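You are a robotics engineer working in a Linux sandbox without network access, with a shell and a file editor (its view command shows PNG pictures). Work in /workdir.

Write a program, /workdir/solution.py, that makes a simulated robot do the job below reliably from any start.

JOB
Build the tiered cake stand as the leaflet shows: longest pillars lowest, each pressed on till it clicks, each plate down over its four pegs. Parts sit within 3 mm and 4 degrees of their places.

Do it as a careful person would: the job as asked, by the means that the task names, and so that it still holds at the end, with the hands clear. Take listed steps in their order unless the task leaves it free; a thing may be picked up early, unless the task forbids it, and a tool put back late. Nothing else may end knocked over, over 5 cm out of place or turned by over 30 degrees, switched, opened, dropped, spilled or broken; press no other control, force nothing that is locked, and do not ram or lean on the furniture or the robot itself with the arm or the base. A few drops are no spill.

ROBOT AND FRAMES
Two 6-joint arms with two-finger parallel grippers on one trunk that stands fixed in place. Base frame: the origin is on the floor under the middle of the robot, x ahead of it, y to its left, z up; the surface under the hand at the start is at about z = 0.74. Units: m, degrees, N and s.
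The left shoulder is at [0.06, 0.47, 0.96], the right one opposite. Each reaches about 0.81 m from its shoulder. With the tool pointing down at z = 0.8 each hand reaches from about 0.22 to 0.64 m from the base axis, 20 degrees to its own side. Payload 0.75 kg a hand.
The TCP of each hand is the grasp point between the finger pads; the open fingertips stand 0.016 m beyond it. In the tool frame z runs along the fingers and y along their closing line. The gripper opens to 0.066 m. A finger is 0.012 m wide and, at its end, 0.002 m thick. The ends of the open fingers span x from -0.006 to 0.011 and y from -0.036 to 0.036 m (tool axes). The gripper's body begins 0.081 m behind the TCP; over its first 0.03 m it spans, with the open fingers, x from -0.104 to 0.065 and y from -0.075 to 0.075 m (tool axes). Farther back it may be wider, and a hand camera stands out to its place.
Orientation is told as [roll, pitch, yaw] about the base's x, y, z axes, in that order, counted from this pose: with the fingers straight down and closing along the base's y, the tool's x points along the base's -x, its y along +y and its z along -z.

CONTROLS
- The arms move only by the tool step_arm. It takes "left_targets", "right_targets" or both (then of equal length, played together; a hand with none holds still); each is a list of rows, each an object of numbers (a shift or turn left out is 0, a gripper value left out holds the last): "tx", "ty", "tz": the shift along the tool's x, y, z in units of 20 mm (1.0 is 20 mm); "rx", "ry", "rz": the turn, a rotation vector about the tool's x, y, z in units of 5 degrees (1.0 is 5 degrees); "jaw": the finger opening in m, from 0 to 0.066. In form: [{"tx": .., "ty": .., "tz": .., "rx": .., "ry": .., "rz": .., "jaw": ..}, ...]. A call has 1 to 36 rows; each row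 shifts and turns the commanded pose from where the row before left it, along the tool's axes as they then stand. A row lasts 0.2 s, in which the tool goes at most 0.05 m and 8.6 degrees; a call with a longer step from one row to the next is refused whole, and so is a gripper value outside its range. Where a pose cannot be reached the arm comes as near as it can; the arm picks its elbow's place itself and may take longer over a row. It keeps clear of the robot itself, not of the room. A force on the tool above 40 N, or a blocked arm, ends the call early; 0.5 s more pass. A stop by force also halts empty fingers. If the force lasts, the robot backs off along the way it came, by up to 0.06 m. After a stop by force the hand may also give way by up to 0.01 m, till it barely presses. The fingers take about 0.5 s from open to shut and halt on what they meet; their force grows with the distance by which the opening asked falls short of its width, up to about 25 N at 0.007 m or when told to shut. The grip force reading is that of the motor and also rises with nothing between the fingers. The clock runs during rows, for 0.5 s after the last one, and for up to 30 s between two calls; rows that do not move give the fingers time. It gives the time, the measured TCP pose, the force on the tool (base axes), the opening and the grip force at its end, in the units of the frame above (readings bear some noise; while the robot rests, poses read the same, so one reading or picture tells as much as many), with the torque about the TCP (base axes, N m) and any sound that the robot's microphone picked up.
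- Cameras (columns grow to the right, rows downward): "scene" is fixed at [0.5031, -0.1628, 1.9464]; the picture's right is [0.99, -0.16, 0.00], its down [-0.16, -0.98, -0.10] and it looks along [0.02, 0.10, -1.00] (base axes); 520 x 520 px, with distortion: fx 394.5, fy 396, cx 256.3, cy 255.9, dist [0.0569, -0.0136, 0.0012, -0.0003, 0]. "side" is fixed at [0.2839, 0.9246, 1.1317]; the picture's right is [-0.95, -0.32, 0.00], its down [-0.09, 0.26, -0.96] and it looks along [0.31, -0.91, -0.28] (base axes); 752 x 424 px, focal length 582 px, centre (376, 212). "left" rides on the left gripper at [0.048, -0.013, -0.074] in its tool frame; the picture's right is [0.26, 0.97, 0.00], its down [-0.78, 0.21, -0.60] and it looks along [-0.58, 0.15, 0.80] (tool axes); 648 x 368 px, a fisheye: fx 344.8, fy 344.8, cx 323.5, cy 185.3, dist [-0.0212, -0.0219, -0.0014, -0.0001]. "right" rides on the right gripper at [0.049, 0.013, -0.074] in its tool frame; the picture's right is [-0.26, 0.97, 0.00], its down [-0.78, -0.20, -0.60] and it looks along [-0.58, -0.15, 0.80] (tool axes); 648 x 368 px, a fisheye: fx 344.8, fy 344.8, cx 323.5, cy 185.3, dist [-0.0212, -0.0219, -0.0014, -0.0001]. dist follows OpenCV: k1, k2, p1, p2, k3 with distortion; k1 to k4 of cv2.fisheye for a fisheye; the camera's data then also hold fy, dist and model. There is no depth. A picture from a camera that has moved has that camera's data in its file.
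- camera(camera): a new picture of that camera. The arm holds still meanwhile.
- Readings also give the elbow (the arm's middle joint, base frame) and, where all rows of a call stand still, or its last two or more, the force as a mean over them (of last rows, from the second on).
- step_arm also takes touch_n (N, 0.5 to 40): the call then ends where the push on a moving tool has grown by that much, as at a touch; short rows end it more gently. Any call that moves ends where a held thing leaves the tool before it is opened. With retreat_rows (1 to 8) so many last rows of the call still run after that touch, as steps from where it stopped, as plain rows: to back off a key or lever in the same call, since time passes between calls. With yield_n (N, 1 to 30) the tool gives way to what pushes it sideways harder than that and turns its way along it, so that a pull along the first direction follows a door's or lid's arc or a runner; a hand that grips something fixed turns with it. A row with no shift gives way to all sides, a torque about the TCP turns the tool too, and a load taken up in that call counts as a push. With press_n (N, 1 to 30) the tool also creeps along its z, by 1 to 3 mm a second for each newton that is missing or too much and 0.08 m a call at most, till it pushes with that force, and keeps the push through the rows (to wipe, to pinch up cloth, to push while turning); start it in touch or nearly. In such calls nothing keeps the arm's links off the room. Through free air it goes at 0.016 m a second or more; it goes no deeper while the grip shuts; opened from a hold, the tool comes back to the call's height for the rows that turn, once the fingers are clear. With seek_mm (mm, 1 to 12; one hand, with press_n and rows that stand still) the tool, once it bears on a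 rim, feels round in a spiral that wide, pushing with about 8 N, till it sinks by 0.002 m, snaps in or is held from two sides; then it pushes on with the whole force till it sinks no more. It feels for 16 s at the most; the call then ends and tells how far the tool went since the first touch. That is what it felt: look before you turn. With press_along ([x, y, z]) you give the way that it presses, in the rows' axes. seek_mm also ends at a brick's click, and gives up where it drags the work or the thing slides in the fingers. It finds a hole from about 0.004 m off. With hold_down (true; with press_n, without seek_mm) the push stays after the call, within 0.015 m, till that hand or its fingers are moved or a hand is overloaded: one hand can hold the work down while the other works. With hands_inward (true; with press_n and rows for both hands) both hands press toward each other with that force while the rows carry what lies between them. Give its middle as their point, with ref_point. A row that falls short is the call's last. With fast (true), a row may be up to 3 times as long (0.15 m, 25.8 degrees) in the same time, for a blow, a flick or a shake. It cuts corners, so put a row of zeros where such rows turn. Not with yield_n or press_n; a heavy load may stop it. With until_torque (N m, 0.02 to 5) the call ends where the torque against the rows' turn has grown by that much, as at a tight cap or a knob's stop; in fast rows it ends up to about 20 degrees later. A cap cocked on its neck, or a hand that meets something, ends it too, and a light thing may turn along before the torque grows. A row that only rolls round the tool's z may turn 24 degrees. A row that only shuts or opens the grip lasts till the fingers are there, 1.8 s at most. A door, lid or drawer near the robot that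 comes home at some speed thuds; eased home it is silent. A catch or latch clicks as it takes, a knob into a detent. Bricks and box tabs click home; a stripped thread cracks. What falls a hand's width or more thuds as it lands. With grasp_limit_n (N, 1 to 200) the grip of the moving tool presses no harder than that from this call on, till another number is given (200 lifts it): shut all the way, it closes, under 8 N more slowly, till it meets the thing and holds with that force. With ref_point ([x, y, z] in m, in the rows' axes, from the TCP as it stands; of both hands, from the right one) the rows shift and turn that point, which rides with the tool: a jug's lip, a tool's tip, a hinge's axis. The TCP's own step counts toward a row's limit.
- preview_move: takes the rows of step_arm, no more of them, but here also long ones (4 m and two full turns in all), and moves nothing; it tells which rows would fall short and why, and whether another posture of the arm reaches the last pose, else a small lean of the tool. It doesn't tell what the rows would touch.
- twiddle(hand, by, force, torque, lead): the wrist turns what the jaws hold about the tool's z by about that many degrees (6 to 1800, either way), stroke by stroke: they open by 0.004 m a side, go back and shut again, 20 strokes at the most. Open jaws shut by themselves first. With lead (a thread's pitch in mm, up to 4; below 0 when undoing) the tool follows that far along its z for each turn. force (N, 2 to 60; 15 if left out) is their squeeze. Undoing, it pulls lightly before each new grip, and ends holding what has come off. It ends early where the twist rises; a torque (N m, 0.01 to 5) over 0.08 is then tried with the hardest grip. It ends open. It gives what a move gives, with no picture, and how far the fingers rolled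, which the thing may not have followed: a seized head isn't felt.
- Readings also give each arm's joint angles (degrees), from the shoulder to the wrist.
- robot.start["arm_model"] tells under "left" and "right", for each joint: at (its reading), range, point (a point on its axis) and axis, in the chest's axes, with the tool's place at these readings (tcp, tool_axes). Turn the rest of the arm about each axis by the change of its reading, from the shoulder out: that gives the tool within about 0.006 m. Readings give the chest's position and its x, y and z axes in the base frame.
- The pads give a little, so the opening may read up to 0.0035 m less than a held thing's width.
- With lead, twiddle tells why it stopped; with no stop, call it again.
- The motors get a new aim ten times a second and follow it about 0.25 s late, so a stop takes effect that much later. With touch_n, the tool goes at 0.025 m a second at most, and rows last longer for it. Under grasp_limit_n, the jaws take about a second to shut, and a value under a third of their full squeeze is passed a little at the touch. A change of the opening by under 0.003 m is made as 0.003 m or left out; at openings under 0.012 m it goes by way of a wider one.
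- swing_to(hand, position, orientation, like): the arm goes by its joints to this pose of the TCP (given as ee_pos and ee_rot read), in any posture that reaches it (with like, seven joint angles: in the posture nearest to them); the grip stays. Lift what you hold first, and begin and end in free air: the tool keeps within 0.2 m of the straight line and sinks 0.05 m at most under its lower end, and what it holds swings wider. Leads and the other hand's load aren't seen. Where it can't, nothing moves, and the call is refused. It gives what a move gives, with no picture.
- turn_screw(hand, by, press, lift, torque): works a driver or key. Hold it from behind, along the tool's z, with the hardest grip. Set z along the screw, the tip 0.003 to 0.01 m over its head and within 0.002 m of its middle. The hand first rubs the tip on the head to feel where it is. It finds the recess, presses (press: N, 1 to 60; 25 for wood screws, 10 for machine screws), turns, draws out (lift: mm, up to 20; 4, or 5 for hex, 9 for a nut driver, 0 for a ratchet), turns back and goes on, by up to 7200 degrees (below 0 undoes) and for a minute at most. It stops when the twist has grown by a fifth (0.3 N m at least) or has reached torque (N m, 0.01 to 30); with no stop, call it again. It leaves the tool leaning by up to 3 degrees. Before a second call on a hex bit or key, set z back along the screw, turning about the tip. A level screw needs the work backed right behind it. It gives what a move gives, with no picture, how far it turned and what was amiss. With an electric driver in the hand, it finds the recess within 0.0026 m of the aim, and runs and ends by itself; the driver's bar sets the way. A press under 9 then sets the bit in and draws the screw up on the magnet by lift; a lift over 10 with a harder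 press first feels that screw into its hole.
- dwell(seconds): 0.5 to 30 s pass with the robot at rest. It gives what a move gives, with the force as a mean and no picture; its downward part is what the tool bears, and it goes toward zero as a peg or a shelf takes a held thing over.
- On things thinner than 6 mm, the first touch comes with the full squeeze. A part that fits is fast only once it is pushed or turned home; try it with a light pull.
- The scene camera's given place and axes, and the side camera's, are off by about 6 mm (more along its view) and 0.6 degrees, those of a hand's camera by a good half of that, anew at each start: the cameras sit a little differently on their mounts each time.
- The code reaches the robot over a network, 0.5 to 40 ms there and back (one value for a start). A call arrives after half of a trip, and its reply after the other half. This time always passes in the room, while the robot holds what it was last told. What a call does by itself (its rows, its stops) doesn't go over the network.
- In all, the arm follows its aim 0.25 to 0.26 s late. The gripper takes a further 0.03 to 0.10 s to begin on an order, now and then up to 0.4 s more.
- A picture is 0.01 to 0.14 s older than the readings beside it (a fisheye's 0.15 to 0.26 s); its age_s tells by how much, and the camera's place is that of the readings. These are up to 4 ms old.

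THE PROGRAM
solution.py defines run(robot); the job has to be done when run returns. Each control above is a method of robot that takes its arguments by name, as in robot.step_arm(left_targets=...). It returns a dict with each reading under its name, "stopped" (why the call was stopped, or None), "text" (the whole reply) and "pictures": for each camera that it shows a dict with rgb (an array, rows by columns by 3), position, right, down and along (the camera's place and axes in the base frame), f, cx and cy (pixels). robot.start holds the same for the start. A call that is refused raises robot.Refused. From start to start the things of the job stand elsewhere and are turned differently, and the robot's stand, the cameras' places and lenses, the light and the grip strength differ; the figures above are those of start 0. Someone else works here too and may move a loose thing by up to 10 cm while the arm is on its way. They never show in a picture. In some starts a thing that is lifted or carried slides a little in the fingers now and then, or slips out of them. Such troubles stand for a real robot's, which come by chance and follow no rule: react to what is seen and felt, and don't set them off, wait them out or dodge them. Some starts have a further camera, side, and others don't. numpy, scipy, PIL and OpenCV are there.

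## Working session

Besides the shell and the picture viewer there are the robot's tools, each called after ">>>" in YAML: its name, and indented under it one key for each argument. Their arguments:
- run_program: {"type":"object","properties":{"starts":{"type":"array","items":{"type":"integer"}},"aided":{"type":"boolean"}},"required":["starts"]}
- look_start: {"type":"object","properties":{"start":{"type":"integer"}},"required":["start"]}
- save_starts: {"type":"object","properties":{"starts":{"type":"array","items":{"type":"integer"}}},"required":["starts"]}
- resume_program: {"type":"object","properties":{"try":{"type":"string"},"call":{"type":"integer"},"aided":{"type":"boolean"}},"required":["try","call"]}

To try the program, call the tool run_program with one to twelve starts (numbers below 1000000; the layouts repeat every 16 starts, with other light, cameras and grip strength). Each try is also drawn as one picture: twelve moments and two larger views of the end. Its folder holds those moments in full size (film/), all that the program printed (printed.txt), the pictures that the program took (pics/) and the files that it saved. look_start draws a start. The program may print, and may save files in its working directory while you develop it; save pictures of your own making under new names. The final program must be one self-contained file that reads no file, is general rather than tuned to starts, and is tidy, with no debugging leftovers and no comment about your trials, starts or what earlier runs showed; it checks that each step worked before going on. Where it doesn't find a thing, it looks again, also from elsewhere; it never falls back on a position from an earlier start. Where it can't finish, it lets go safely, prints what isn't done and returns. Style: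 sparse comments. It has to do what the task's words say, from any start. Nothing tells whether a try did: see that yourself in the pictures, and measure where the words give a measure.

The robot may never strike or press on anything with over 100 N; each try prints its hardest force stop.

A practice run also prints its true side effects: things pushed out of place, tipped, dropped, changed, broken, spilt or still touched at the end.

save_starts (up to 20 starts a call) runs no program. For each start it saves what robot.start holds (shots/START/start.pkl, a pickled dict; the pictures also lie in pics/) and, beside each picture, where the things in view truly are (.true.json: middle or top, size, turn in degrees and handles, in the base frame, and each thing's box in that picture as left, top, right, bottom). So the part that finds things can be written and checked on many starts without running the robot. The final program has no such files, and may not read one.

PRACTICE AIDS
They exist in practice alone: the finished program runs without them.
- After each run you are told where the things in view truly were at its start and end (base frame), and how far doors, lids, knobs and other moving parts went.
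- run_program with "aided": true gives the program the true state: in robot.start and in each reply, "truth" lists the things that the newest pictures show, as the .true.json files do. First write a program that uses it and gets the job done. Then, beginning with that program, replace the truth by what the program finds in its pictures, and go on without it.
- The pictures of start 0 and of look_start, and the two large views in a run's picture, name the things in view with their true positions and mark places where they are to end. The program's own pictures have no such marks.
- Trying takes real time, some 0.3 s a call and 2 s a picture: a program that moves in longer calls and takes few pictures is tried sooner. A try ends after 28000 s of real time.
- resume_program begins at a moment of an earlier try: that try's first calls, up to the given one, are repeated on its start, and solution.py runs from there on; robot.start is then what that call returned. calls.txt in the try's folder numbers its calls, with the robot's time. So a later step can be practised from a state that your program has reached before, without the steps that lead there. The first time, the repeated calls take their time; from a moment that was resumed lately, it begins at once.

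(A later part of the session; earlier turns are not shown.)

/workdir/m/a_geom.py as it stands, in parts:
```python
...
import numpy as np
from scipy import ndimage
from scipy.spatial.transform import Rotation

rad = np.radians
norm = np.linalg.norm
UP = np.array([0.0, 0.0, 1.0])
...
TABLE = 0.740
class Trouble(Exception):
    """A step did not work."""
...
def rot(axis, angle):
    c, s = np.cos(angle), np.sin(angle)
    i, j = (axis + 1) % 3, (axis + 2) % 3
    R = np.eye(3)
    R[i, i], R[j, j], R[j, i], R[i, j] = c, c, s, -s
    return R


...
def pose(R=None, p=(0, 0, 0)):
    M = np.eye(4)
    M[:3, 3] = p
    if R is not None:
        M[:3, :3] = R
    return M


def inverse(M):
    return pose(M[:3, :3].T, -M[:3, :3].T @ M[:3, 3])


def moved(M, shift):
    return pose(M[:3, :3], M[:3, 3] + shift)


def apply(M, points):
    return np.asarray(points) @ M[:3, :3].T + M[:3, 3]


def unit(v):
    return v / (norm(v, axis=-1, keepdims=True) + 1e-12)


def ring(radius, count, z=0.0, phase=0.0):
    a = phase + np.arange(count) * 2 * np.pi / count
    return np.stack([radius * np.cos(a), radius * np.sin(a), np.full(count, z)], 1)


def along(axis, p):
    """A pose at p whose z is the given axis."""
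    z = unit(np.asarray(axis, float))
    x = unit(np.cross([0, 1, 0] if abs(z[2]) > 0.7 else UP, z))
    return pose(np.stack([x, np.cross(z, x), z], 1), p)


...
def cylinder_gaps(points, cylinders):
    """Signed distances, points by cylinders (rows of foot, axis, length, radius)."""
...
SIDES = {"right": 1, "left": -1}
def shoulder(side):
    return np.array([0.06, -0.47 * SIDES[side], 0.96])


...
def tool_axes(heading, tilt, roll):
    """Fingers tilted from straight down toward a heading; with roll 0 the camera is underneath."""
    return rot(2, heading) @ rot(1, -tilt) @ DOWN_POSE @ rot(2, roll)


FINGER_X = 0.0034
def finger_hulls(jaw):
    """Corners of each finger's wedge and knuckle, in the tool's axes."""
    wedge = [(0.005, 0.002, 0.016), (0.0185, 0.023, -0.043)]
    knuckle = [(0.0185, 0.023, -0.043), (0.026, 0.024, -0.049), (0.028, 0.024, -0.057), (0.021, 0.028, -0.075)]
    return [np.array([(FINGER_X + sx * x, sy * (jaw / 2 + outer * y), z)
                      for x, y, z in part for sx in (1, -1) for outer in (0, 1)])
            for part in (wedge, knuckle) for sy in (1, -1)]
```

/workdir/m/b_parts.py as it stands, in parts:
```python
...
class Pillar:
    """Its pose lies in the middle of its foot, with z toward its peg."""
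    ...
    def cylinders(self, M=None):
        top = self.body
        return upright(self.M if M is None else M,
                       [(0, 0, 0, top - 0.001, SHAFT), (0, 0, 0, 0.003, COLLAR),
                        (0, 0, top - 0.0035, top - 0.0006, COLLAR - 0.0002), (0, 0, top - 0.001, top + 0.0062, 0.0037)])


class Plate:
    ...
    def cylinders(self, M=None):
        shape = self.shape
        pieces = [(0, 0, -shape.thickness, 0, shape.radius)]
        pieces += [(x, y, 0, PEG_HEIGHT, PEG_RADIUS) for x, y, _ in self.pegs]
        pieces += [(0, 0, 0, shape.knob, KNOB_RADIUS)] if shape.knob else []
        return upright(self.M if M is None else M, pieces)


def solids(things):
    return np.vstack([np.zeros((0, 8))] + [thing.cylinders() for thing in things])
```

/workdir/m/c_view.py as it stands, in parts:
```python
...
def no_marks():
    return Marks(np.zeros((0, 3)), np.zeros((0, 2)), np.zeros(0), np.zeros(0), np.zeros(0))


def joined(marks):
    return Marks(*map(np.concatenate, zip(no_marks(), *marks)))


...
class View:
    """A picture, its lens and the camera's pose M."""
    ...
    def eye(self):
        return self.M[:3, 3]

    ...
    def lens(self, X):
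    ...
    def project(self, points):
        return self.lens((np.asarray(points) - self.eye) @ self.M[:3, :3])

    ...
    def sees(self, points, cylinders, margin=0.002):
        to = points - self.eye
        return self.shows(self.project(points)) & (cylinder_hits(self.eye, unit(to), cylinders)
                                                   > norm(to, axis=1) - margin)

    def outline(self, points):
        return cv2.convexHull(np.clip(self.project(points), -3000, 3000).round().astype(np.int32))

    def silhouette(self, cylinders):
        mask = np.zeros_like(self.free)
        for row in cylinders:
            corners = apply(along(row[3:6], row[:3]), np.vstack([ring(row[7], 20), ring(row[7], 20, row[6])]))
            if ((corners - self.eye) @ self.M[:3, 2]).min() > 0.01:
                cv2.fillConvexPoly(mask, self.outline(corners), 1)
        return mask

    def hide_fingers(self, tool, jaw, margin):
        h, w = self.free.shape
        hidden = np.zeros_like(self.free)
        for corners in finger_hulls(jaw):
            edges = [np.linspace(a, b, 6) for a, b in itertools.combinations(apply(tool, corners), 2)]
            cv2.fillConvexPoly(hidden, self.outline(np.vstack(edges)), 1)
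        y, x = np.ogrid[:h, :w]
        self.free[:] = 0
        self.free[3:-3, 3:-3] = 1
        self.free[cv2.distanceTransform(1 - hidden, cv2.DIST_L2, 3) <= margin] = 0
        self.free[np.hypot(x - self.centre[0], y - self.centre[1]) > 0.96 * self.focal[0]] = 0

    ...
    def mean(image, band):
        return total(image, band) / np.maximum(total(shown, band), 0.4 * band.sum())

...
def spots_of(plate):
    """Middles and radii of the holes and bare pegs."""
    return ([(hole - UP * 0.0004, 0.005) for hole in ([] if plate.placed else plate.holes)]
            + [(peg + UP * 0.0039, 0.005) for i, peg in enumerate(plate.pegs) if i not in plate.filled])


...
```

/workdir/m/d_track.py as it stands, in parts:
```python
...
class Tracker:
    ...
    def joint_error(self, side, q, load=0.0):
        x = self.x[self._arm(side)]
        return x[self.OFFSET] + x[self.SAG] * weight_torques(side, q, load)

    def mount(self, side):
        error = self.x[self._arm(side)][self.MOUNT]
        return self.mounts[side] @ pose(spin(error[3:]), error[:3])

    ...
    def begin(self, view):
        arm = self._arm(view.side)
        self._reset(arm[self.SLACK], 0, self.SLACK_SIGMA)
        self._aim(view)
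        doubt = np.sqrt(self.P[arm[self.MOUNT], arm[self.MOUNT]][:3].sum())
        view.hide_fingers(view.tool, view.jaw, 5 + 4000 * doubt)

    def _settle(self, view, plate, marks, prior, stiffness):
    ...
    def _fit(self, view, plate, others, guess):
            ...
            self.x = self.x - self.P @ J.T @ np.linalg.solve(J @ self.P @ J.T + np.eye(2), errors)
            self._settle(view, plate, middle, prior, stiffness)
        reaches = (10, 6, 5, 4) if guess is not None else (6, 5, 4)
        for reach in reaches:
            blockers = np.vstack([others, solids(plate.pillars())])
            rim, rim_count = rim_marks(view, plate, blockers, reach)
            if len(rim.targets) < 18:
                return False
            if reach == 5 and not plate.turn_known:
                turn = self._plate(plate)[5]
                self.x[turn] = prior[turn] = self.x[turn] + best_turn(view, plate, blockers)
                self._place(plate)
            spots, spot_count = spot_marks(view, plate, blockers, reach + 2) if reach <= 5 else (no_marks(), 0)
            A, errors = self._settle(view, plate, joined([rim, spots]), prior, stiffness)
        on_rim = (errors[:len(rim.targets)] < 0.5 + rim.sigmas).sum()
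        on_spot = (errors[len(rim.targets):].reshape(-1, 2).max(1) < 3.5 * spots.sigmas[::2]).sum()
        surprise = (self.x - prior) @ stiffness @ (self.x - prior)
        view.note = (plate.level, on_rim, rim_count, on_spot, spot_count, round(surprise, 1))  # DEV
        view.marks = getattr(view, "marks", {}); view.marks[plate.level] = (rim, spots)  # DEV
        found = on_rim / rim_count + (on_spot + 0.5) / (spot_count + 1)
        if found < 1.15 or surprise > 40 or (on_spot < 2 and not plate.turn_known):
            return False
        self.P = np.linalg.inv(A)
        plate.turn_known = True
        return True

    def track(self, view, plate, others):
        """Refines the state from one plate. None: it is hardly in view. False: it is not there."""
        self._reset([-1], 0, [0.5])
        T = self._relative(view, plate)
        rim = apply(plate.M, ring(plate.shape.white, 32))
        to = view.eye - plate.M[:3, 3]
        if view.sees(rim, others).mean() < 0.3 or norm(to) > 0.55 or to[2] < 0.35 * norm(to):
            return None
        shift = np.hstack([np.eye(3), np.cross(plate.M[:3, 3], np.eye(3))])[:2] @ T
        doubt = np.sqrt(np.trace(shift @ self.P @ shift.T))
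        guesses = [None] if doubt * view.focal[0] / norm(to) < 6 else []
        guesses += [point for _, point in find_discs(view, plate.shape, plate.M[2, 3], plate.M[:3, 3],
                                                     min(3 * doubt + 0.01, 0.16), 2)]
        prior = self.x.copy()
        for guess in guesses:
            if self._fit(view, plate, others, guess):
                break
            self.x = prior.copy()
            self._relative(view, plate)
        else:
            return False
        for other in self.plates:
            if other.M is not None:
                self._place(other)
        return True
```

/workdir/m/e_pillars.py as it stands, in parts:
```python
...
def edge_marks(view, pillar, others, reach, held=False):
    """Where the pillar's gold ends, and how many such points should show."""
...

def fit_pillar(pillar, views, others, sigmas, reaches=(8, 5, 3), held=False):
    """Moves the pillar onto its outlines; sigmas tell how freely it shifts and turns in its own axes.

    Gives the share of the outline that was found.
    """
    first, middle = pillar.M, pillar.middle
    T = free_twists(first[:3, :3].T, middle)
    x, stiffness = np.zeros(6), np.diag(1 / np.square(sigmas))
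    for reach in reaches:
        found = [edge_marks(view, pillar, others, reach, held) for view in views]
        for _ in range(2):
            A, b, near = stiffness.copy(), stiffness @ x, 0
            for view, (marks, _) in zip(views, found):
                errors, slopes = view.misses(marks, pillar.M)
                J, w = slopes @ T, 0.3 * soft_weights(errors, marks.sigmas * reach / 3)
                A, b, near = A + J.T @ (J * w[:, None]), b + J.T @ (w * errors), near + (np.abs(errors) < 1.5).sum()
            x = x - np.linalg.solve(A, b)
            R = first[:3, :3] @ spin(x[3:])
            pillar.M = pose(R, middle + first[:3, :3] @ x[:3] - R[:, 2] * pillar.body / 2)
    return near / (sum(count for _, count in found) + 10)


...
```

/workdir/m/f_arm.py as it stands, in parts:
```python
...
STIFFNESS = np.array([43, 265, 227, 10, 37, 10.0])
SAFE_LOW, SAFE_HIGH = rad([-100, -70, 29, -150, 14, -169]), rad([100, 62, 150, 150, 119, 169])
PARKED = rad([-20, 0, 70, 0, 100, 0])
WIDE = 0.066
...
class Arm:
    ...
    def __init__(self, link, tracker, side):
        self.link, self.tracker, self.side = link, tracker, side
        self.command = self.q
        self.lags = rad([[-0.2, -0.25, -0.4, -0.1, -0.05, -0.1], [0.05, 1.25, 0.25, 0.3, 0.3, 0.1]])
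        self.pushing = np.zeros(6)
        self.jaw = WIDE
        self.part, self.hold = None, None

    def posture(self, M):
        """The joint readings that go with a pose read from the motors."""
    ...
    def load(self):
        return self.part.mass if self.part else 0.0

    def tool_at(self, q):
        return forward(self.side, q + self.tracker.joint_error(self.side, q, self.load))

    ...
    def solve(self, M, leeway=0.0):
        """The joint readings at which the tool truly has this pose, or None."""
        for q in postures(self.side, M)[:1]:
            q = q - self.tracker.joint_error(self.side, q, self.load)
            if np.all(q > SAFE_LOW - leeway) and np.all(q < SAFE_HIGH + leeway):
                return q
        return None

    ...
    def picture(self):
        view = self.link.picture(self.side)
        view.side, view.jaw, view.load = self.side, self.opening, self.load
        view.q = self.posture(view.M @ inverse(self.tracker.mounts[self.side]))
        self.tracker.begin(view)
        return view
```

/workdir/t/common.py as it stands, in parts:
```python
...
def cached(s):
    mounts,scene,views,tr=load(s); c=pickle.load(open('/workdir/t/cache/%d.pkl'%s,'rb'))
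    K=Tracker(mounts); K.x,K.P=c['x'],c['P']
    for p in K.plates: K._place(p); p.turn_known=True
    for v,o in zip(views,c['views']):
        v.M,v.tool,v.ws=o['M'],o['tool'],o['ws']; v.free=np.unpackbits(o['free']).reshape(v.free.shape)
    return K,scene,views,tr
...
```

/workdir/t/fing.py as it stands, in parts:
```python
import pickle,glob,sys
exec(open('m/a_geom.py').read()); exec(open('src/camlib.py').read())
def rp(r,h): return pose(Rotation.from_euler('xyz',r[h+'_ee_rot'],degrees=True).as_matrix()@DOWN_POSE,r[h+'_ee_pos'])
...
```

View /workdir/v/a.png

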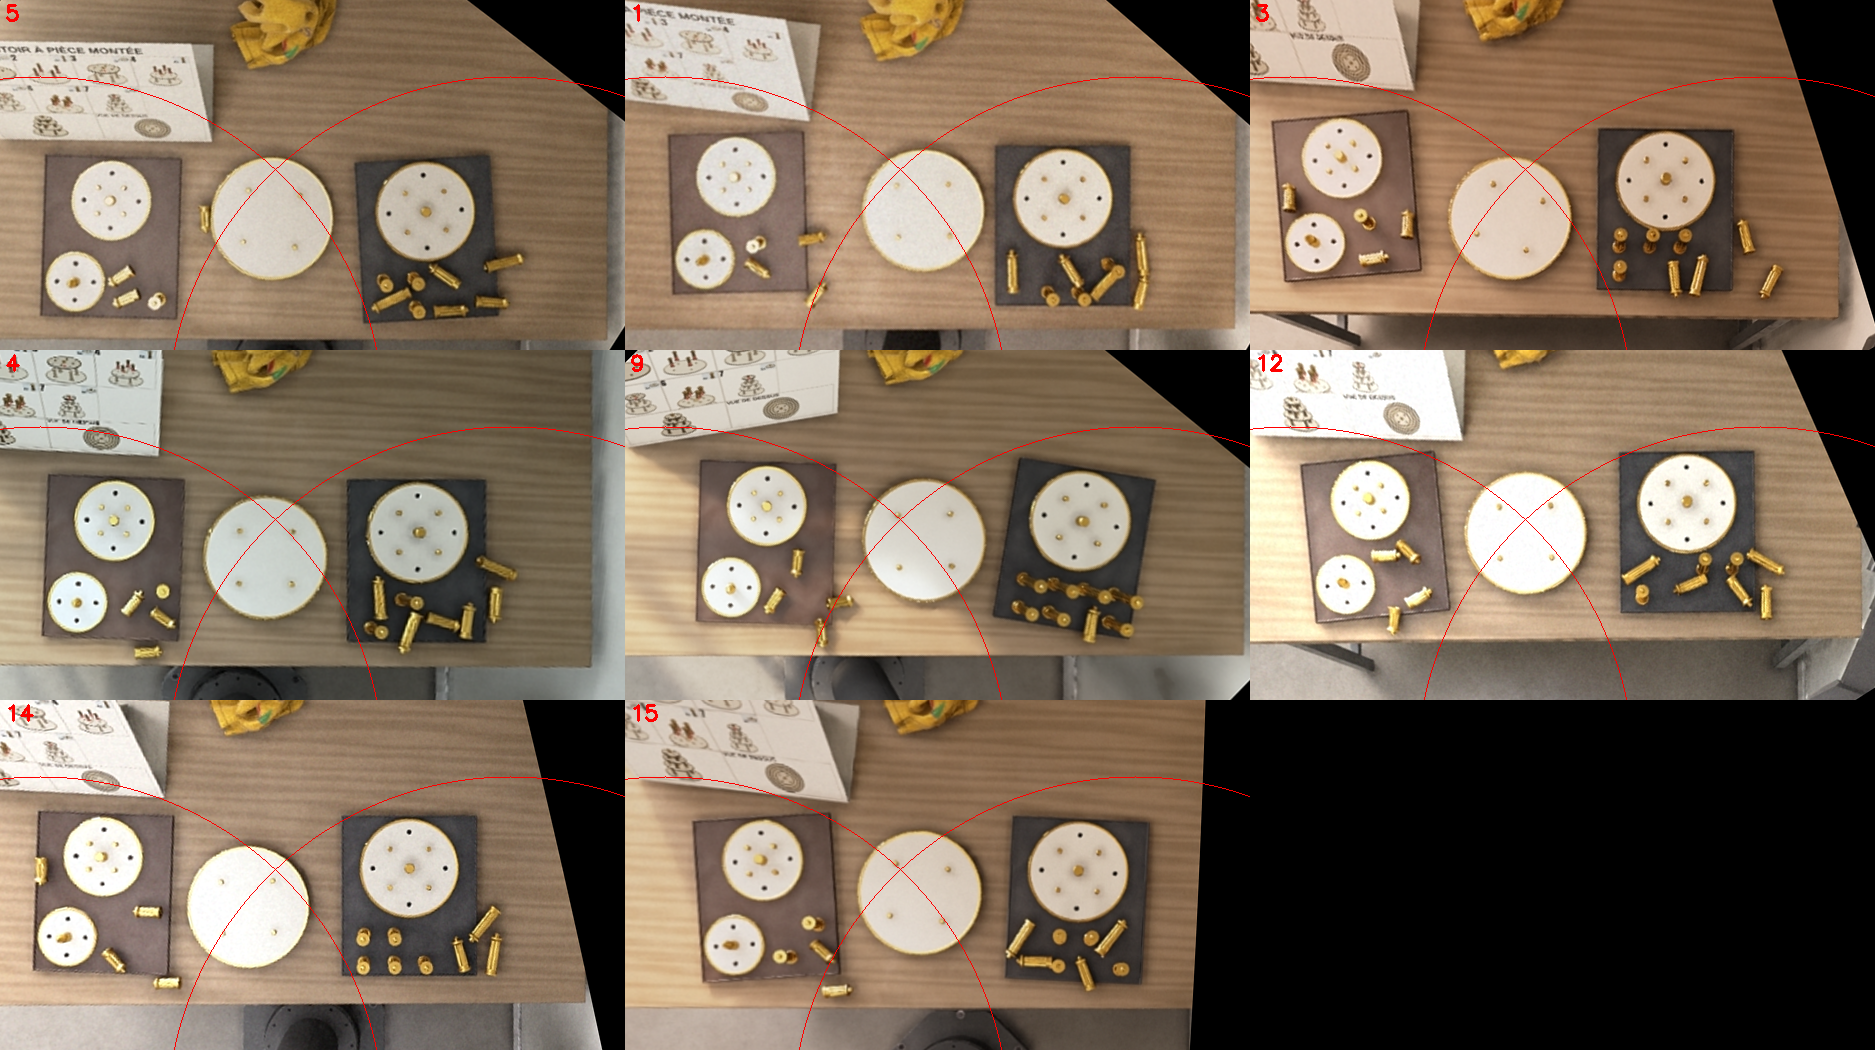

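```bash
cd /workdir; python - <<'E'
p='m/f_arm.py'; s=open(p).read()
s=s.replace("rad([100, 62, 150, 150, 119, 169])","rad([100, 65.5, 150, 150, 120, 170])").replace("rad([-100, -70, 29, -150, 14, -169])","rad([-100, -70, 29, -150, 13, -170])")
s=s.replace('''        self.part, self.hold = None, None
''','''        self.part, self.hold = None, None
        self.lens = View(link.robot.start["pictures"][side])
''')
s=s.replace('''        self.tracker.begin(view)
        return view
''','''        self.tracker.begin(view)
        return view

    def field(self):
        """What the camera can see past the fingers and their load, as a view in the tool's axes."""
        self.lens.M = self.tracker.mount(self.side)
        self.lens.hide_fingers(np.eye(4), self.opening if self.part else WIDE, 14)
        self.lens.free[:12] = 0
        if self.part:
            self.lens.hide(self.part.cylinders(inverse(self.hold)))
        return self.lens
''')
open(p,'w').write(s)

p='m/c_view.py'; s=open(p).read()
s=s.replace('''    def hide_fingers(self''','''    def hide(self, cylinders):
        self.free[cv2.dilate(self.silhouette(cylinders), np.ones((11, 11))) > 0] = 0

    def clear_of_fingers(self, points):
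        """Which points lie in the picture with no finger in front of them."""
        pixels = self.project(points)
        clear = np.all((pixels > 6) & (pixels < np.array(self.free.shape[::-1]) - 7), axis=1)
        for corners in finger_hulls(self.jaw):
            faces = ConvexHull(apply(self.tool, corners)).equations
            toward = (points - self.eye) @ faces[:, :3].T + 1e-12
            cuts = (0.001 - faces[:, :3] @ self.eye - faces[:, 3]) / toward
            clear &= np.where(toward < 0, cuts, 0).max(1) > np.where(toward > 0, cuts, 1).min(1).clip(max=1)
        return clear

    def hide_fingers(self''')
s=s.replace('''            corners = apply(along(row[3:6], row[:3]), np.vstack([ring(row[7], 20), ring(row[7], 20, row[6])]))
            if ((corners - self.eye) @ self.M[:3, 2]).min() > 0.01:
                cv2.fillConvexPoly(mask, self.outline(corners), 1)
''','''            count = 20 if row[7] < 0.02 else 60
            corners = apply(along(row[3:6], row[:3]), np.vstack([ring(row[7], count), ring(row[7], count, row[6])]))
            ahead = unit(corners - self.eye) @ self.M[:3, 2]
            if ahead.max() > 0.4:
                cv2.fillConvexPoly(mask, self.outline(corners[ahead > -0.5]), 1)
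''')
s=s.replace('''    return ([(hole - UP * 0.0004, 0.005) for hole in ([] if plate.placed else plate.holes)]''','''    return ([(hole + UP * (0.0007 if plate.placed else -0.0004), 0.005) for hole in plate.holes]''')
open(p,'w').write(s)

p='m/a_geom.py'; s=open(p).read()
s=s.replace("from scipy import ndimage\n","from scipy import ndimage\nfrom scipy.spatial import ConvexHull\n")
open(p,'w').write(s)

p='m/d_track.py'; s=open(p).read()
s=s.replace('''            A, errors = self._settle(view, plate, joined([rim, spots]), prior, stiffness)
''','''            posts = post_marks(view, plate, others, reach) if reach <= 5 and len(plate.filled) == 4 else no_marks()
            A, errors = self._settle(view, plate, joined([rim, posts, spots]), prior, stiffness)
''').replace("errors[len(rim.targets):].reshape","errors[len(errors) - len(spots.targets):].reshape")
s=s.replace("if found < 1.15 or surprise > 40 or (on_spot < 2 and not plate.turn_known):","if found < 1.15 or surprise > 40 or (on_spot < 2 and spots_of(plate) and not plate.turn_known):")
s=s.replace("if reach == 5 and not plate.turn_known:","if reach == 5 and spots_of(plate) and not plate.turn_known:")
s=s.replace("view.sees(rim, others).mean() < 0.3 or","view.sees(rim, np.vstack([others, solids(plate.pillars())])).mean() < 0.22 or")
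open(p,'w').write(s)

p='m/e_pillars.py'; s=open(p).read()
s=s.replace('''def fit_pillar(''','''def post_marks(view, plate, others, reach):
    """The outlines of the pillars that stand on a plate, as marks of the plate."""
    marks, pillars = [], plate.pillars()
    for pillar in pillars:
        own, _ = edge_marks(view, pillar, np.vstack([others, solids(p for p in pillars if p is not pillar)]), reach)
        marks.append(own._replace(points=apply(inverse(plate.M) @ pillar.M, own.points), sigmas=2 * own.sigmas,
                                  swell=0 * own.swell))
    return joined(marks)


def fit_pillar(''')
open(p,'w').write(s)
E
cat > m/g_plan.py <<'E'


# ---------------------------------------------------------------- planning

TRAY, TRAY_RIM, ABOVE_CLUTTER = TABLE + 0.008, TABLE + 0.011, TABLE + 0.085
GRIP_HEIGHT = 0.042, 0.032, 0.022
GRIP_ANGLES = 45, 50, 40, 55, 60, 65, 70
SWING_ROOM = 0.022
Choice = namedtuple("Choice", "cost M jaw")
NO_CHOICE = Choice(np.inf, None, None)
Plan = namedtuple("Plan", "cost arm part pick rest")
NO_PLAN = Plan(np.inf, None, None, None, None)


def cheapest(options, default=NO_CHOICE):
    return min([default, *options], key=lambda option: option.cost)


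@functools.lru_cache(None)
def hand_points(side, jaw):
    """Points all over the hand, in the tool's axes."""
    def prism(outline, half, y=0.0):
        return [(x, y + sign * half, z) for x, z in outline for sign in (1, -1)]

    hulls = finger_hulls(jaw) + [
        prism([(-0.017, -0.075), (0.020, -0.075), (0.020, -0.105), (-0.017, -0.105)], 0.077),
        prism([(-0.104, -0.104), (-0.116, -0.125), (-0.038, -0.150), (-0.038, -0.092)], 0.030),
        prism([(0.057, -0.075), (0.066, -0.088), (0.020, -0.110), (0.040, -0.070)], 0.019, 0.013 * SIDES[side]),
        prism([(-0.040, -0.140), (0.040, -0.140), (0.040, -0.240), (-0.040, -0.240)], 0.040)]
    points = np.vstack([np.linspace(a, b, int(norm(np.subtract(a, b)) / (0.006 if i < 2 else 0.016)) + 2)
                        for i, hull in enumerate(hulls) for a, b in itertools.combinations(hull, 2)])
    return points[np.unique((points / 0.003).round(), axis=0, return_index=True)[1]]


def laden_points(arm):
    """Points all over the hand and what it holds."""
    points = [hand_points(arm.side, round(max(arm.jaw, arm.opening), 2))]
    for row in arm.part.cylinders(inverse(arm.hold)) if arm.part else ():
        points += [apply(along(row[3:6], row[:3]), ring(r, int(400 * r) + 5, z))
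                   for z in (0, row[6]) for r in np.arange(row[7], 0, -0.015)]
    return np.vstack(points)


def hold_at(height, depth, heading, tilt, roll=np.pi):
    """The tool's pose in a part's axes, with the part's axis this deep between the pads."""
    R = tool_axes(heading, tilt, roll)
    return pose(R, UP * height - R @ [FINGER_X, 0, depth])


def pinch(heading, tilt, roll=np.pi):
    """A hold on a knob or peg, with the fingertips just above the plate."""
    return hold_at(0.003 + 0.008 * np.cos(tilt) + 0.005 * np.sin(tilt), 0.008, heading, tilt, roll)


def fingers_down(M, hold):
    """The tool's pose for a pillar lying at M, rolled so that the fingers come from above."""
    return along(M[:3, 2], M[:3, 3]) @ pose(rot(2, -np.pi / 2 - np.arctan2(hold[1, 2], hold[0, 2]))) @ hold


def strain(q):
    """Grows toward the ends of the joints' ranges and the straight wrist."""
    free = np.degrees(np.minimum(q - SAFE_LOW, SAFE_HIGH - q))
    return np.exp(-free / [10, 4, 6, 15, 6, 4]).sum()


class World:
    """What stands where, and how much room it leaves the hands."""

    def __init__(self, plates):
        self.plates, self.loose = plates, []
        self.back = np.inf
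        self.squeeze = 0.0

    @property
    def top(self):
        return [plate for plate in self.plates if plate.placed][-1]

    def obstacles(self, *left_out):
        things = self.plates + self.loose + [pillar for plate in self.plates for pillar in plate.pillars()]
        return solids(thing for thing in things if thing not in left_out and thing.M is not None)

    def room(self, M, points, cylinders, floor=TRAY_RIM, tip_floor=None):
        """The least gap around a tool's points, less an allowance that grows away from the fingertips."""
        reach, points = norm(points, axis=1), apply(M, points)
        gaps = np.minimum(points[:, 2] - np.where(reach < 0.04, tip_floor or floor, floor), points[:, 0] - 0.17)
        behind = (points[:, 1] > self.plates[0].M[1, 3] + 0.1) & (points[:, 2] < 1.05)
        gaps[behind] = np.minimum(gaps[behind], self.back - points[behind, 0])
        tops = np.maximum(cylinders[:, 2], cylinders[:, 2] + cylinders[:, 5] * cylinders[:, 6])
        near = (norm(cylinders[:, :2] - M[:2, 3], axis=1) < cylinders[:, 6] + cylinders[:, 7] + 0.25)
        near &= tops > points[:, 2].min() - 0.06
        low = points[:, 2] < tops[near].max(initial=0) + 0.06
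        if low.any():
            gaps[low] = np.minimum(gaps[low], cylinder_gaps(points[low], cylinders[near]).min(1))
        return min((gaps - 0.0015 - 0.035 * np.minimum(reach, 0.15)).min(), 0.04)

    def choose(self, arm, poses, jaws, cylinders, tip_floor=None, rise=0.05, shoulder_limit=np.inf):
        """The best of these poses for the hand to come straight down to, and to open or shut in."""
        best = NO_CHOICE
        for M in poses:
            qs = arm.solve(M), arm.solve(moved(M, UP * rise))
            if qs[0] is None or qs[1] is None or qs[0][1] > shoulder_limit or np.abs(qs[0] - qs[1]).max() > rad(45):
                continue
            for jaw in jaws:
                cost = max(map(strain, qs)) + 40 * (jaws[0] - jaw)
                points, room = hand_points(arm.side, jaw), np.inf
                for lift in (0, 0.015, 0.04):
                    if cost < best.cost and room > 0:
                        gap = self.room(moved(M, UP * lift), points, cylinders, tip_floor=tip_floor)
                        room = min(room, gap + self.squeeze)
                if 0 < room < np.inf:
                    best = cheapest([Choice(cost + 3 * np.exp(-room / 0.003), M, jaw)], best)
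        return best

    def pick(self, arm, pillar, degrees, roll=np.pi, height=None):
        """The best way to take a pillar with the fingers at this angle to its axis."""
        others, height, tilt = self.obstacles(pillar), height or GRIP_HEIGHT[pillar.tier], rad(degrees)
        if pillar.standing:
            poses = [pillar.M @ hold_at(height, 0.005, heading, tilt, roll) for heading in rad(np.arange(0, 360, 10))]
            return self.choose(arm, poses, (0.044, 0.038), others)
        M = fingers_down(pillar.M, hold_at(height, 0.008, 0, tilt, roll))
        return self.choose(arm, [M], (0.044, 0.038, 0.032), others, M[2, 3] - 0.03)

    def any_picks(self, arm, pillar):
        """Ways to take a pillar that need not suit setting it on a peg."""
        if pillar.standing:
            return [self.pick(arm, pillar, degrees, roll) for degrees in (40, 50) for roll in (0, np.pi)]
        heights = {round(h, 3) for h in (0.021, pillar.body / 2, pillar.body - 0.025)}
        picks = [self.pick(arm, pillar, degrees, roll, height)
                 for degrees in range(45, 140, 15) for roll in (0, np.pi) for height in heights]
        if pillar.body < WIDE - 0.018:
            middle = along(pillar.M[:3, 2], apply(pillar.M, UP * (pillar.body / 2 + 0.004))) @ pose(rot(0, -np.pi / 2))
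            poses = [middle @ hold_at(0, 0.008, 0, rad(degrees), roll)
                     for degrees in range(-45, 46, 15) for roll in (0, np.pi)]
            by_ends = self.choose(arm, poses, (WIDE,), self.obstacles(pillar), middle[2, 3] - 0.03)
            picks.append(by_ends._replace(cost=by_ends.cost + 1.5))
        return picks

    def next_peg(self, arm):
        """The empty peg farthest from this arm, so that no pillar stands in the way of a later one."""
        plate = self.top
        return max(set(range(4)) - plate.filled, key=lambda i: norm(apply(plate.M, plate.pegs[i]) - shoulder(arm.side)))

    def seat(self, arm, hold):
        """The best way to set a pillar that is held so on the next peg, with shoulder travel left for pressing."""
        peg = self.top.pegs[self.next_peg(arm)]
        poses = [self.top.M @ pose(rot(2, turn), peg) @ hold for turn in rad(np.arange(0, 360, 5))]
        return self.choose(arm, poses, (0.044, 0.038, 0.034), self.obstacles(), rise=0.025, shoulder_limit=rad(63.2))

    def seat_costs(self, arm):
        height = GRIP_HEIGHT[self.top.level]
        return {degrees: self.seat(arm, hold_at(height, 0.007, 0, rad(degrees))).cost + abs(degrees - 47) / 25
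                for degrees in GRIP_ANGLES}

    def direct_plan(self, arm, pillars, seat_costs):
        """The cheapest pick of one of these pillars that also lets the arm set it on the next peg."""
        best = NO_PLAN
        for (degrees, cost), pillar in itertools.product(seat_costs.items(), pillars):
            if cost < best.cost:
                pick = self.pick(arm, pillar, degrees)
                best = cheapest([Plan(cost + pick.cost, arm, pillar, pick, None)], best)
        return best

    def lay_down(self, arm, pillar, hold, rest):
        """The way to lay a held pillar at a resting pose."""
        M = fingers_down(rest, hold)
        jaws = (WIDE,) if abs(hold[2, 1]) > 0.7 else (0.044,)
        return self.choose(arm, [M], jaws, self.obstacles(pillar), M[2, 3] - 0.03)

    def rests(self, arm, pillar, spots, seat_costs=None):
        """Poses to lay a pillar in with their costs, lowest for those from which it can go onto its peg."""
        others, rests = self.obstacles(pillar), []
        spots = [(cost + 8 * abs(norm((spot - shoulder(arm.side))[:2]) - 0.47) + 2 * norm(spot - pillar.middle), spot)
                 for cost, spot in spots if cylinder_gaps(spot[None] + UP * COLLAR, others).min() > pillar.body / 2 + 0.025]
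        for cost, spot in sorted(spots, key=lambda item: item[0])[:8]:
            for axis in ring(1, 12):
                rest = along(axis, spot + UP * COLLAR - axis * pillar.body / 2)
                loose, self.loose = self.loose, [other for other in self.loose if other is not pillar]
                then = self.direct_plan(arm, [Pillar(pillar.tier, rest)], seat_costs).cost if seat_costs else 0
                self.loose = loose
                rests.append((cost + min(then, 12), rest))
        return sorted(rests, key=lambda item: item[0])

    def staging_plan(self, arm, pillar, spots, seat_costs=None):
        """The cheapest way to lay a pillar somewhere better."""
        best = NO_PLAN
        picks = sorted((pick for pick in self.any_picks(arm, pillar) if pick.M is not None), key=lambda pick: pick.cost)
        for (cost, rest), pick in itertools.product(self.rests(arm, pillar, spots, seat_costs) if picks else (), picks):
            if cost + pick.cost < best.cost:
                drop = self.lay_down(arm, pillar, inverse(pillar.M) @ pick.M, rest)
                best = cheapest([Plan(cost + pick.cost + drop.cost, arm, pillar, pick, rest)], best)
        return best

    def homes(self, plate):
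        """The four poses in which a plate lies over the pillars of the one below."""
        below = self.plates[plate.level - 1]
        height = PILLAR_BODY[below.level] + plate.shape.thickness
        return [below.M @ pose(rot(2, turn), UP * height) for turn in rad([45, 135, 225, 315])]

    def home_cost(self, arm, q, M):
        ends = arm.solve(M), arm.solve(moved(M, UP * 0.025))
        if ends[0] is None or ends[1] is None:
            return np.inf
        return max(map(strain, ends)) + 2.5 * (abs(ends[0][5] - q[5]) > rad(130))

    def around(self, plate):
        """The obstacles for fingers that come down beside a plate's knob or pegs."""
        return np.vstack([self.obstacles(plate), plate.cylinders(moved(plate.M, -0.006 * UP))[:1]])

    def plate_plan(self, arm, plate):
        """The cheapest pick of a plate by its knob that also lets the arm bring it home."""
        best, others = NO_PLAN, np.vstack([self.around(plate), plate.cylinders()[1:-1]])
        for degrees, roll in [(d, np.pi) for d in range(10, 51, 5)] + [(d, 0) for d in (0, 10, 20)]:
            for heading in rad(np.arange(0, 360, 5)):
                hold = pinch(heading, rad(degrees), roll)
                q = arm.solve(plate.M @ hold)
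                if q is not None:
                    cost = min(self.home_cost(arm, q, home @ hold) for home in self.homes(plate)) + abs(degrees - 20) / 40
                    if cost + strain(q) < best.cost:
                        pick = self.choose(arm, [plate.M @ hold], (0.044,), others, TABLE)
                        best = cheapest([Plan(cost + pick.cost, arm, plate, pick, None)], best)
        return best

    def swing_room(self, arm, M, points=None):
        points = laden_points(arm) if points is None else points
        return self.room(M, points, self.obstacles(arm.part), ABOVE_CLUTTER)

    def hover(self, arm, M):
        """The lowest pose straight above M from which the arm can swing freely, or else the highest one."""
        points, q = laden_points(arm), arm.solve(M, rad(4))
        while self.swing_room(arm, M, points) < SWING_ROOM:
            higher = arm.solve(moved(M, 0.01 * UP), rad(1))
            if higher is None or (q is not None and np.abs(higher - q).max() > rad(20)):
                break
            M, q = moved(M, 0.01 * UP), higher
        return M

    def route(self, arm, goal):
        """Joint angles to pass through on the way to a goal, raising the arm as far as needed."""
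        points, start, routes = laden_points(arm), arm.q, []
        needed = min([SWING_ROOM] + [self.swing_room(arm, arm.tool_at(q), points) for q in (start, goal)]) - 0.004
        for first, last in ((0, 0), (0, 6), (6, 0), (6, 6), (0, 14), (14, 0), (14, 14), (24, 24), (36, 36)):
            lifts = rad([[0, -first, 0, 0, 0, 0], [0, -last, 0, 0, 0, 0]])
            stops = [start, start + lifts[0], goal + lifts[1], goal]
            path = np.vstack([np.linspace(a, b, int(np.abs((b - a) * [1, 1, 1, 0.4, 0.5, 0.3]).max() / rad(2.5)) + 2)
                              for a, b in zip(stops, stops[1:])])
            room = min(self.swing_room(arm, arm.tool_at(q), points) for q in path)
            routes.append((room, stops))
            if room >= needed:
                break
        room, stops = max(routes, key=lambda route: route[0])
        if room < min(needed, 0.003):
            raise Trouble("no free way for the %s arm" % arm.side)
        return stops[1:]
E
cat > t/plan.py <<'E'
exec(open('/workdir/t/common.py').read())
class FakeArm(Arm):
    def __init__(s,K,side): s.tracker=K; s.side=side; s.part=None
SH={0:(-.03,.035),2:(-.075,-.025),4:(-.01,0),6:(-.05,.01),7:(-.06,-.025),8:(0,.03),10:(-.065,.05),11:(-.04,-.02),12:(-.02,0),13:(-.08,.045),14:(-.015,-.01)}
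def setup(s):
    K,scene,views,tr=cached(s); P=pickle.load(open('t/cache/p%d.pkl'%s,'rb')); W=World(K.plates)
    W.loose=[Pillar(*a) for h in P for a in P[h]]; W.back=K.plates[2].M[0,3]+0.11
    K.plates[0].M[:2,3]+=SH.get(s%16,(0,0))
    return K,W,[FakeArm(K,h) for h in SIDES]
for s in map(int,sys.argv[1:]):
    K,W,arms=setup(s); t0=time.time(); out=[]
    x0=min(p.middle[0] for p in W.loose)
    spots=[(0,np.array([x,y,TRAY])) for x in np.arange(x0+0.03,W.back-0.08,0.03) for y in np.arange(-0.62,0.42,0.03)]
    for lv in range(3):
        pl=K.plates[lv]; n=0
        while len(pl.filled)<4:
            ps=[p for p in W.loose if p.tier==lv]
            if not ps: pl.filled=set(range(4)); out.append('none'); break
            a=arms[lv//2]; sc=W.seat_costs(a)
            P=W.direct_plan(a,ps,sc)
            if P.part is None:
                P=cheapest([W.staging_plan(a,p,spots,sc) for p in ps],NO_PLAN); n+=1
                if P.part is None or n>5:
                    out.append('[FAIL seat %.1f]'%min(sc.values())); W.loose.remove(ps[0]); pl.filled.add(W.next_peg(a)); continue
                h=inverse(P.part.M)@P.pick.M
                out.append('(%s%s/%.1f)'%('S' if P.part.standing else 'L','E' if abs(h[2,1])>.7 else '%.0f'%np.degrees(np.arccos(-h[2,2])),P.cost)); P.part.M=P.rest; continue
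            p,c=P.part,P.pick; th=np.degrees(np.arccos(-c.M[:3,2]@p.M[:3,2])); out.append('%s%.0f/%.1f'%('S' if p.standing else 'L',th,P.cost))
            W.loose.remove(p); pl.filled.add(W.next_peg(a))
        nx=K.plates[lv+1]; P=cheapest([W.plate_plan(a,nx) for a in arms],NO_PLAN)
        out.append('P%.0f/%.1f |'%(np.degrees(np.arccos(-P.pick.M[2,2])),P.cost) if P.part is not None else '[XP] |')
        nx.M=W.homes(nx)[0]; nx.placed=True
    print(s%16,'%.0fs'%(time.time()-t0),' '.join(out),flush=True)
E
export OMP_NUM_THREADS=1 OPENBLAS_NUM_THREADS=1; (python t/plan.py 16 17 18 19 20 21 22 23 > /tmp/a.txt 2>&1 &  python t/plan.py 24 25 26 27 28 29 30 31 > /tmp/b.txt 2>&1; wait); cat /tmp/a.txt /tmp/b.txt
```

```text
0 10s S45/0.4 S45/0.2 (L90/0.5) L45/0.2 (L105/0.5) L45/0.2 P20/0.4 | S45/0.1 S45/0.1 L50/1.4 L45/0.9 P40/2.5 | L50/0.6 L60/1.5 L70/1.7 [FAIL seat 0.2] P45/1.0 |
1 12s S45/0.2 L45/0.3 L45/0.4 (L60/0.6) L45/0.2 P20/0.4 | S45/0.1 S45/0.1 (L60/0.6) L45/0.2 (L60/0.8) L45/0.2 P35/1.0 | L45/0.4 S45/1.3 L70/1.3 L60/1.7 P40/0.9 |
2 8s S45/0.8 L50/2.0 (L120/0.6) L45/0.3 none P25/0.6 | S45/0.2 S45/0.2 L45/0.5 L60/0.8 P35/1.9 | L45/0.4 L50/1.1 L65/1.1 (L120/1.1) L45/0.4 P35/0.8 |
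3 11s S45/0.6 S45/0.2 S45/0.1 L45/0.4 P25/0.6 | S45/0.2 L60/1.3 (L60/0.6) L45/0.2 (L120/0.7) L45/0.2 P20/0.4 | L50/0.4 S45/1.1 L60/1.0 (L75/0.7) L45/0.3 P20/0.5 |
4 10s S45/0.8 L45/0.3 L55/0.8 L60/2.5 P25/0.6 | S45/0.2 L55/0.9 L50/1.0 (L120/0.6) L45/0.2 P20/0.5 | L45/0.3 L50/0.5 S45/0.7 (L60/0.7) L45/0.4 P25/0.5 |
5 10s S45/0.3 S45/0.1 L45/0.2 L50/0.4 P20/0.4 | S45/0.1 L45/0.4 L50/0.5 L50/0.7 P30/0.7 | S45/0.5 L55/2.0 L60/1.5 (LE/3.2) L45/0.4 P30/0.7 |
6 12s S50/0.9 S45/0.2 L50/0.3 (L120/0.6) L45/0.2 P25/0.6 | S45/0.2 S45/0.2 S45/0.1 L45/0.3 P40/1.6 | S45/0.8 L70/2.1 (L105/1.2) L50/0.7 (L90/1.1) L45/0.3 P40/1.0 |
7 8s S45/0.6 S45/0.2 L50/0.5 (L120/1.3) L45/0.2 P25/0.6 | S45/0.2 L50/0.5 L45/0.5 L50/0.4 P35/1.2 | S45/0.5 L50/0.9 L60/1.0 S45/0.6 P35/0.8 |
8 9s S45/0.3 S45/0.2 L45/0.2 L50/0.6 P20/0.4 | S45/0.1 L45/0.2 L50/0.4 L50/0.4 P40/4.1 | L50/0.5 S45/1.5 S45/0.8 (L120/1.2) L45/0.3 P40/1.0 |
9 14s S45/0.4 S45/0.1 S45/0.1 none P20/0.4 | S45/0.1 S45/0.1 S45/0.1 L45/0.3 P40/1.4 | L50/0.5 L50/1.4 (L105/1.1) L55/0.9 (L105/1.1) L45/0.3 P40/0.9 |
10 11s S50/1.1 S45/0.3 L55/1.5 (L105/1.0) L45/0.2 P30/0.7 | S45/0.2 L50/0.3 L50/0.9 L65/1.0 P40/2.4 | S45/0.9 (L90/2.1) L45/1.2 (L105/2.7) L60/1.4 [FAIL seat 0.2] P45/1.0 |
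11 10s S45/0.7 S45/0.2 L55/2.8 (L90/1.1) L45/0.2 P25/0.6 | S45/0.2 S45/0.2 L45/0.2 L50/0.3 P25/0.6 | L45/0.3 S45/1.0 S45/0.6 S45/0.6 P25/0.6 |
12 6s S50/0.9 S45/0.2 L45/0.3 L50/0.6 P25/0.6 | S45/0.2 L45/0.3 L50/0.8 (L60/0.6) L45/0.2 P35/1.1 | L60/1.4 L65/1.5 L50/0.8 L65/1.5 P35/0.8 |
13 10s S50/1.0 S45/0.2 L50/1.0 (L75/1.0) L45/0.2 P30/0.8 | S45/0.2 L60/0.9 L55/1.4 (L120/0.6) L45/0.2 [XP] | (S40/2.6) L55/0.8 S45/1.6 (L90/2.1) L50/1.2 [FAIL seat 0.2] P45/1.5 |
14 9s S50/0.8 S45/0.2 L45/1.3 (L60/0.7) L45/0.2 P25/0.6 | S45/0.2 S45/0.2 S45/0.1 (L60/0.6) L45/0.2 P20/0.4 | L45/0.3 L45/0.4 L50/0.5 L70/1.3 P20/0.4 |
15 9s S45/0.3 S45/0.1 L45/0.3 L60/3.2 P20/0.4 | S45/0.1 S45/0.1 L50/0.3 (L60/0.6) L45/0.2 P35/2.2 | L50/0.5 S45/1.4 S45/1.4 L55/0.9 P45/1.0 |
```

```bash
cd /workdir; cat > t/plan2.py <<'E'
exec(open('/workdir/t/plan.py').read().split('for s in map')[0])
for s in (29,24):
    K,W,arms=setup(s); a=arms[1]; K.plates[1].M=W.homes(K.plates[1])[0]; K.plates[1].placed=True; K.plates[0].filled=K.plates[1].filled=set(range(4))
    W.loose=[p for p in W.loose if p.tier==2]; pl=K.plates[2]; print(pl.M[:3,3],norm((pl.M[:3,3]-shoulder('left'))[:2]),np.degrees(K.joint_error('left',PARKED)))
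    others=np.vstack([W.around(pl),pl.cylinders()[1:-1]])
    for d in (35,40,45,50):
      for r in (np.pi,0):
        o=[]
        for hd in np.arange(-90,90,5):
            hold=pinch(rad(hd),rad(d),r); M=pl.M@hold; q=a.solve(M)
            if q is not None: o.append('%d:q1=%.0f r=%.0f h=%.1f'%(hd,np.degrees(q[1]),1e3*W.room(M,hand_points('left',0.044),others,tip_floor=TABLE),min(W.home_cost(a,q,h@hold) for h in W.homes(pl))))
        print(d,'B' if r else 'A',' | '.join(o))
E
python t/plan2.py
```

```text
[0.718 0.228 0.753] 0.7010078155660446 [ 0.454  0.053 -0.069 -1.454 -0.485 -0.863]
35 B -25:q1=65 r=2 h=inf | -10:q1=65 r=3 h=inf
35 A 
40 B -40:q1=65 r=3 h=inf | -35:q1=64 r=-5 h=3.1 | -30:q1=63 r=-9 h=3.1 | -25:q1=62 r=-8 h=inf | -10:q1=62 r=-7 h=inf | -5:q1=63 r=4 h=inf | 0:q1=64 r=-6 h=inf | 5:q1=65 r=-8 h=inf
40 A -35:q1=65 r=2 h=0.9 | -30:q1=64 r=1 h=inf | -25:q1=63 r=0 h=inf | -20:q1=63 r=0 h=inf | -15:q1=63 r=1 h=inf | -10:q1=63 r=3 h=inf | -5:q1=64 r=4 h=inf | 0:q1=65 r=6 h=inf
45 B -40:q1=64 r=3 h=inf | -35:q1=62 r=-6 h=2.7 | -30:q1=61 r=-13 h=2.6 | -25:q1=61 r=-9 h=2.7 | -15:q1=60 r=-13 h=0.9 | -10:q1=61 r=-9 h=inf | -5:q1=61 r=3 h=inf | 0:q1=62 r=-4 h=inf | 5:q1=64 r=-13 h=inf | 10:q1=65 r=-7 h=inf
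45 A -40:q1=64 r=3 h=0.1 | -35:q1=63 r=1 h=0.1 | -30:q1=62 r=-1 h=0.2 | -25:q1=61 r=-1 h=0.3 | -20:q1=61 r=-1 h=0.6 | -15:q1=61 r=-0 h=inf | -10:q1=61 r=2 h=inf | -5:q1=62 r=3 h=inf | 0:q1=63 r=4 h=inf | 5:q1=64 r=3 h=inf
50 B -45:q1=65 r=-5 h=inf | -40:q1=63 r=-5 h=3.1 | -35:q1=62 r=-6 h=2.6 | -30:q1=61 r=-13 h=2.6 | -5:q1=61 r=-5 h=inf | 0:q1=62 r=-5 h=inf | 5:q1=63 r=-14 h=inf | 10:q1=65 r=-10 h=3.2
50 A -45:q1=65 r=3 h=0.1 | -40:q1=63 r=3 h=0.1 | -35:q1=62 r=1 h=0.1 | -30:q1=61 r=-1 h=0.1 | -5:q1=61 r=1 h=inf | 0:q1=62 r=3 h=inf | 5:q1=63 r=1 h=inf | 10:q1=65 r=0 h=inf
[0.685 0.231 0.752] 0.6688313623528199 [ 0.699  0.01   0.27  -1.374 -2.072  2.047]
35 B -60:q1=64 r=2 h=inf | -55:q1=62 r=2 h=inf | -50:q1=60 r=3 h=2.8 | -45:q1=59 r=3 h=2.7 | -40:q1=58 r=3 h=2.8 | -35:q1=57 r=2 h=3.0 | -30:q1=57 r=2 h=inf | -15:q1=57 r=2 h=inf | -10:q1=57 r=2 h=inf | -5:q1=58 r=6 h=inf | 0:q1=59 r=0 h=3.1 | 5:q1=61 r=-5 h=2.8 | 10:q1=62 r=-5 h=2.7 | 15:q1=65 r=-3 h=2.7
35 A -60:q1=64 r=2 h=0.2 | -55:q1=62 r=2 h=0.2 | -50:q1=61 r=3 h=0.2 | -45:q1=60 r=3 h=0.3 | -40:q1=59 r=3 h=0.6 | -35:q1=58 r=2 h=inf | -30:q1=58 r=2 h=inf | -25:q1=57 r=1 h=inf | -20:q1=57 r=1 h=inf | -15:q1=58 r=2 h=inf | -10:q1=58 r=3 h=inf | -5:q1=59 r=5 h=inf | 0:q1=60 r=6 h=inf | 5:q1=61 r=5 h=0.6 | 10:q1=63 r=3 h=0.3 | 15:q1=65 r=2 h=0.2
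40 B -65:q1=65 r=0 h=inf | -60:q1=62 r=1 h=inf | -55:q1=60 r=2 h=3.3 | -50:q1=59 r=3 h=2.6 | -45:q1=57 r=3 h=2.6 | -40:q1=56 r=3 h=2.6 | -35:q1=56 r=-5 h=2.6 | -30:q1=55 r=-9 h=2.7 | -20:q1=55 r=-8 h=inf | -15:q1=55 r=-10 h=inf | -10:q1=56 r=-7 h=3.2 | -5:q1=57 r=4 h=2.7 | 0:q1=58 r=-5 h=2.6 | 5:q1=59 r=-8 h=2.6 | 10:q1=61 r=-8 h=2.5 | 15:q1=63 r=-7 h=2.6
40 A -65:q1=65 r=0 h=0.0 | -60:q1=63 r=1 h=0.0 | -55:q1=61 r=2 h=0.0 | -50:q1=59 r=3 h=0.0 | -45:q1=58 r=3 h=0.1 | -40:q1=57 r=3 h=0.1 | -35:q1=56 r=2 h=0.2 | -30:q1=56 r=1 h=0.4 | -25:q1=56 r=0 h=inf | -20:q1=56 r=0 h=inf | -15:q1=56 r=1 h=inf | -10:q1=56 r=3 h=inf | -5:q1=57 r=4 h=0.4 | 0:q1=58 r=6 h=0.2 | 5:q1=60 r=4 h=0.1 | 10:q1=61 r=3 h=0.1 | 15:q1=64 r=1 h=0.0
45 B -65:q1=64 r=-1 h=inf | -60:q1=61 r=-0 h=inf | -55:q1=59 r=1 h=2.9 | -50:q1=58 r=3 h=2.6 | -45:q1=57 r=3 h=2.5 | -40:q1=56 r=3 h=2.5 | -35:q1=55 r=-6 h=2.5 | -15:q1=55 r=-13 h=3.0 | -10:q1=55 r=-9 h=2.6 | -5:q1=56 r=3 h=2.6 | 0:q1=57 r=-4 h=2.5 | 5:q1=59 r=-13 h=2.5 | 10:q1=60 r=-7 h=2.5 | 15:q1=62 r=-11 h=2.5 | 20:q1=65 r=-11 h=2.6
45 A -65:q1=64 r=-1 h=0.1 | -60:q1=62 r=-1 h=0.1 | -55:q1=60 r=1 h=0.0 | -50:q1=58 r=3 h=0.0 | -45:q1=57 r=3 h=0.0 | -40:q1=56 r=3 h=0.0 | -35:q1=55 r=1 h=0.1 | -30:q1=55 r=-1 h=0.1 | -15:q1=55 r=-0 h=1.0 | -10:q1=55 r=2 h=0.2 | -5:q1=56 r=3 h=0.1 | 0:q1=57 r=4 h=0.0 | 5:q1=59 r=3 h=0.0 | 10:q1=60 r=2 h=0.0 | 15:q1=63 r=-0 h=0.0 | 20:q1=65 r=-1 h=0.0
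50 B -65:q1=64 r=-4 h=0.9 | -60:q1=61 r=-4 h=inf | -55:q1=59 r=-4 h=2.7 | -50:q1=58 r=-6 h=2.6 | -45:q1=56 r=-6 h=2.6 | -40:q1=55 r=-6 h=2.5 | -35:q1=55 r=-6 h=2.5 | -10:q1=55 r=-9 h=2.6 | -5:q1=56 r=-6 h=2.5 | 0:q1=57 r=-6 h=2.5 | 5:q1=58 r=-14 h=2.5 | 10:q1=60 r=-7 h=2.6 | 15:q1=62 r=-11 h=2.6 | 20:q1=65 r=-11 h=2.7
50 A -65:q1=64 r=-2 h=0.2 | -60:q1=61 r=-1 h=0.2 | -55:q1=59 r=1 h=0.1 | -50:q1=58 r=3 h=0.1 | -45:q1=56 r=3 h=2.6 | -40:q1=55 r=3 h=2.5 | -35:q1=55 r=1 h=2.5 | -10:q1=55 r=0 h=2.6 | -5:q1=56 r=1 h=2.5 | 0:q1=57 r=3 h=2.5 | 5:q1=58 r=1 h=2.5 | 10:q1=60 r=0 h=2.5 | 15:q1=62 r=-1 h=0.1 | 20:q1=65 r=-2 h=0.1
```

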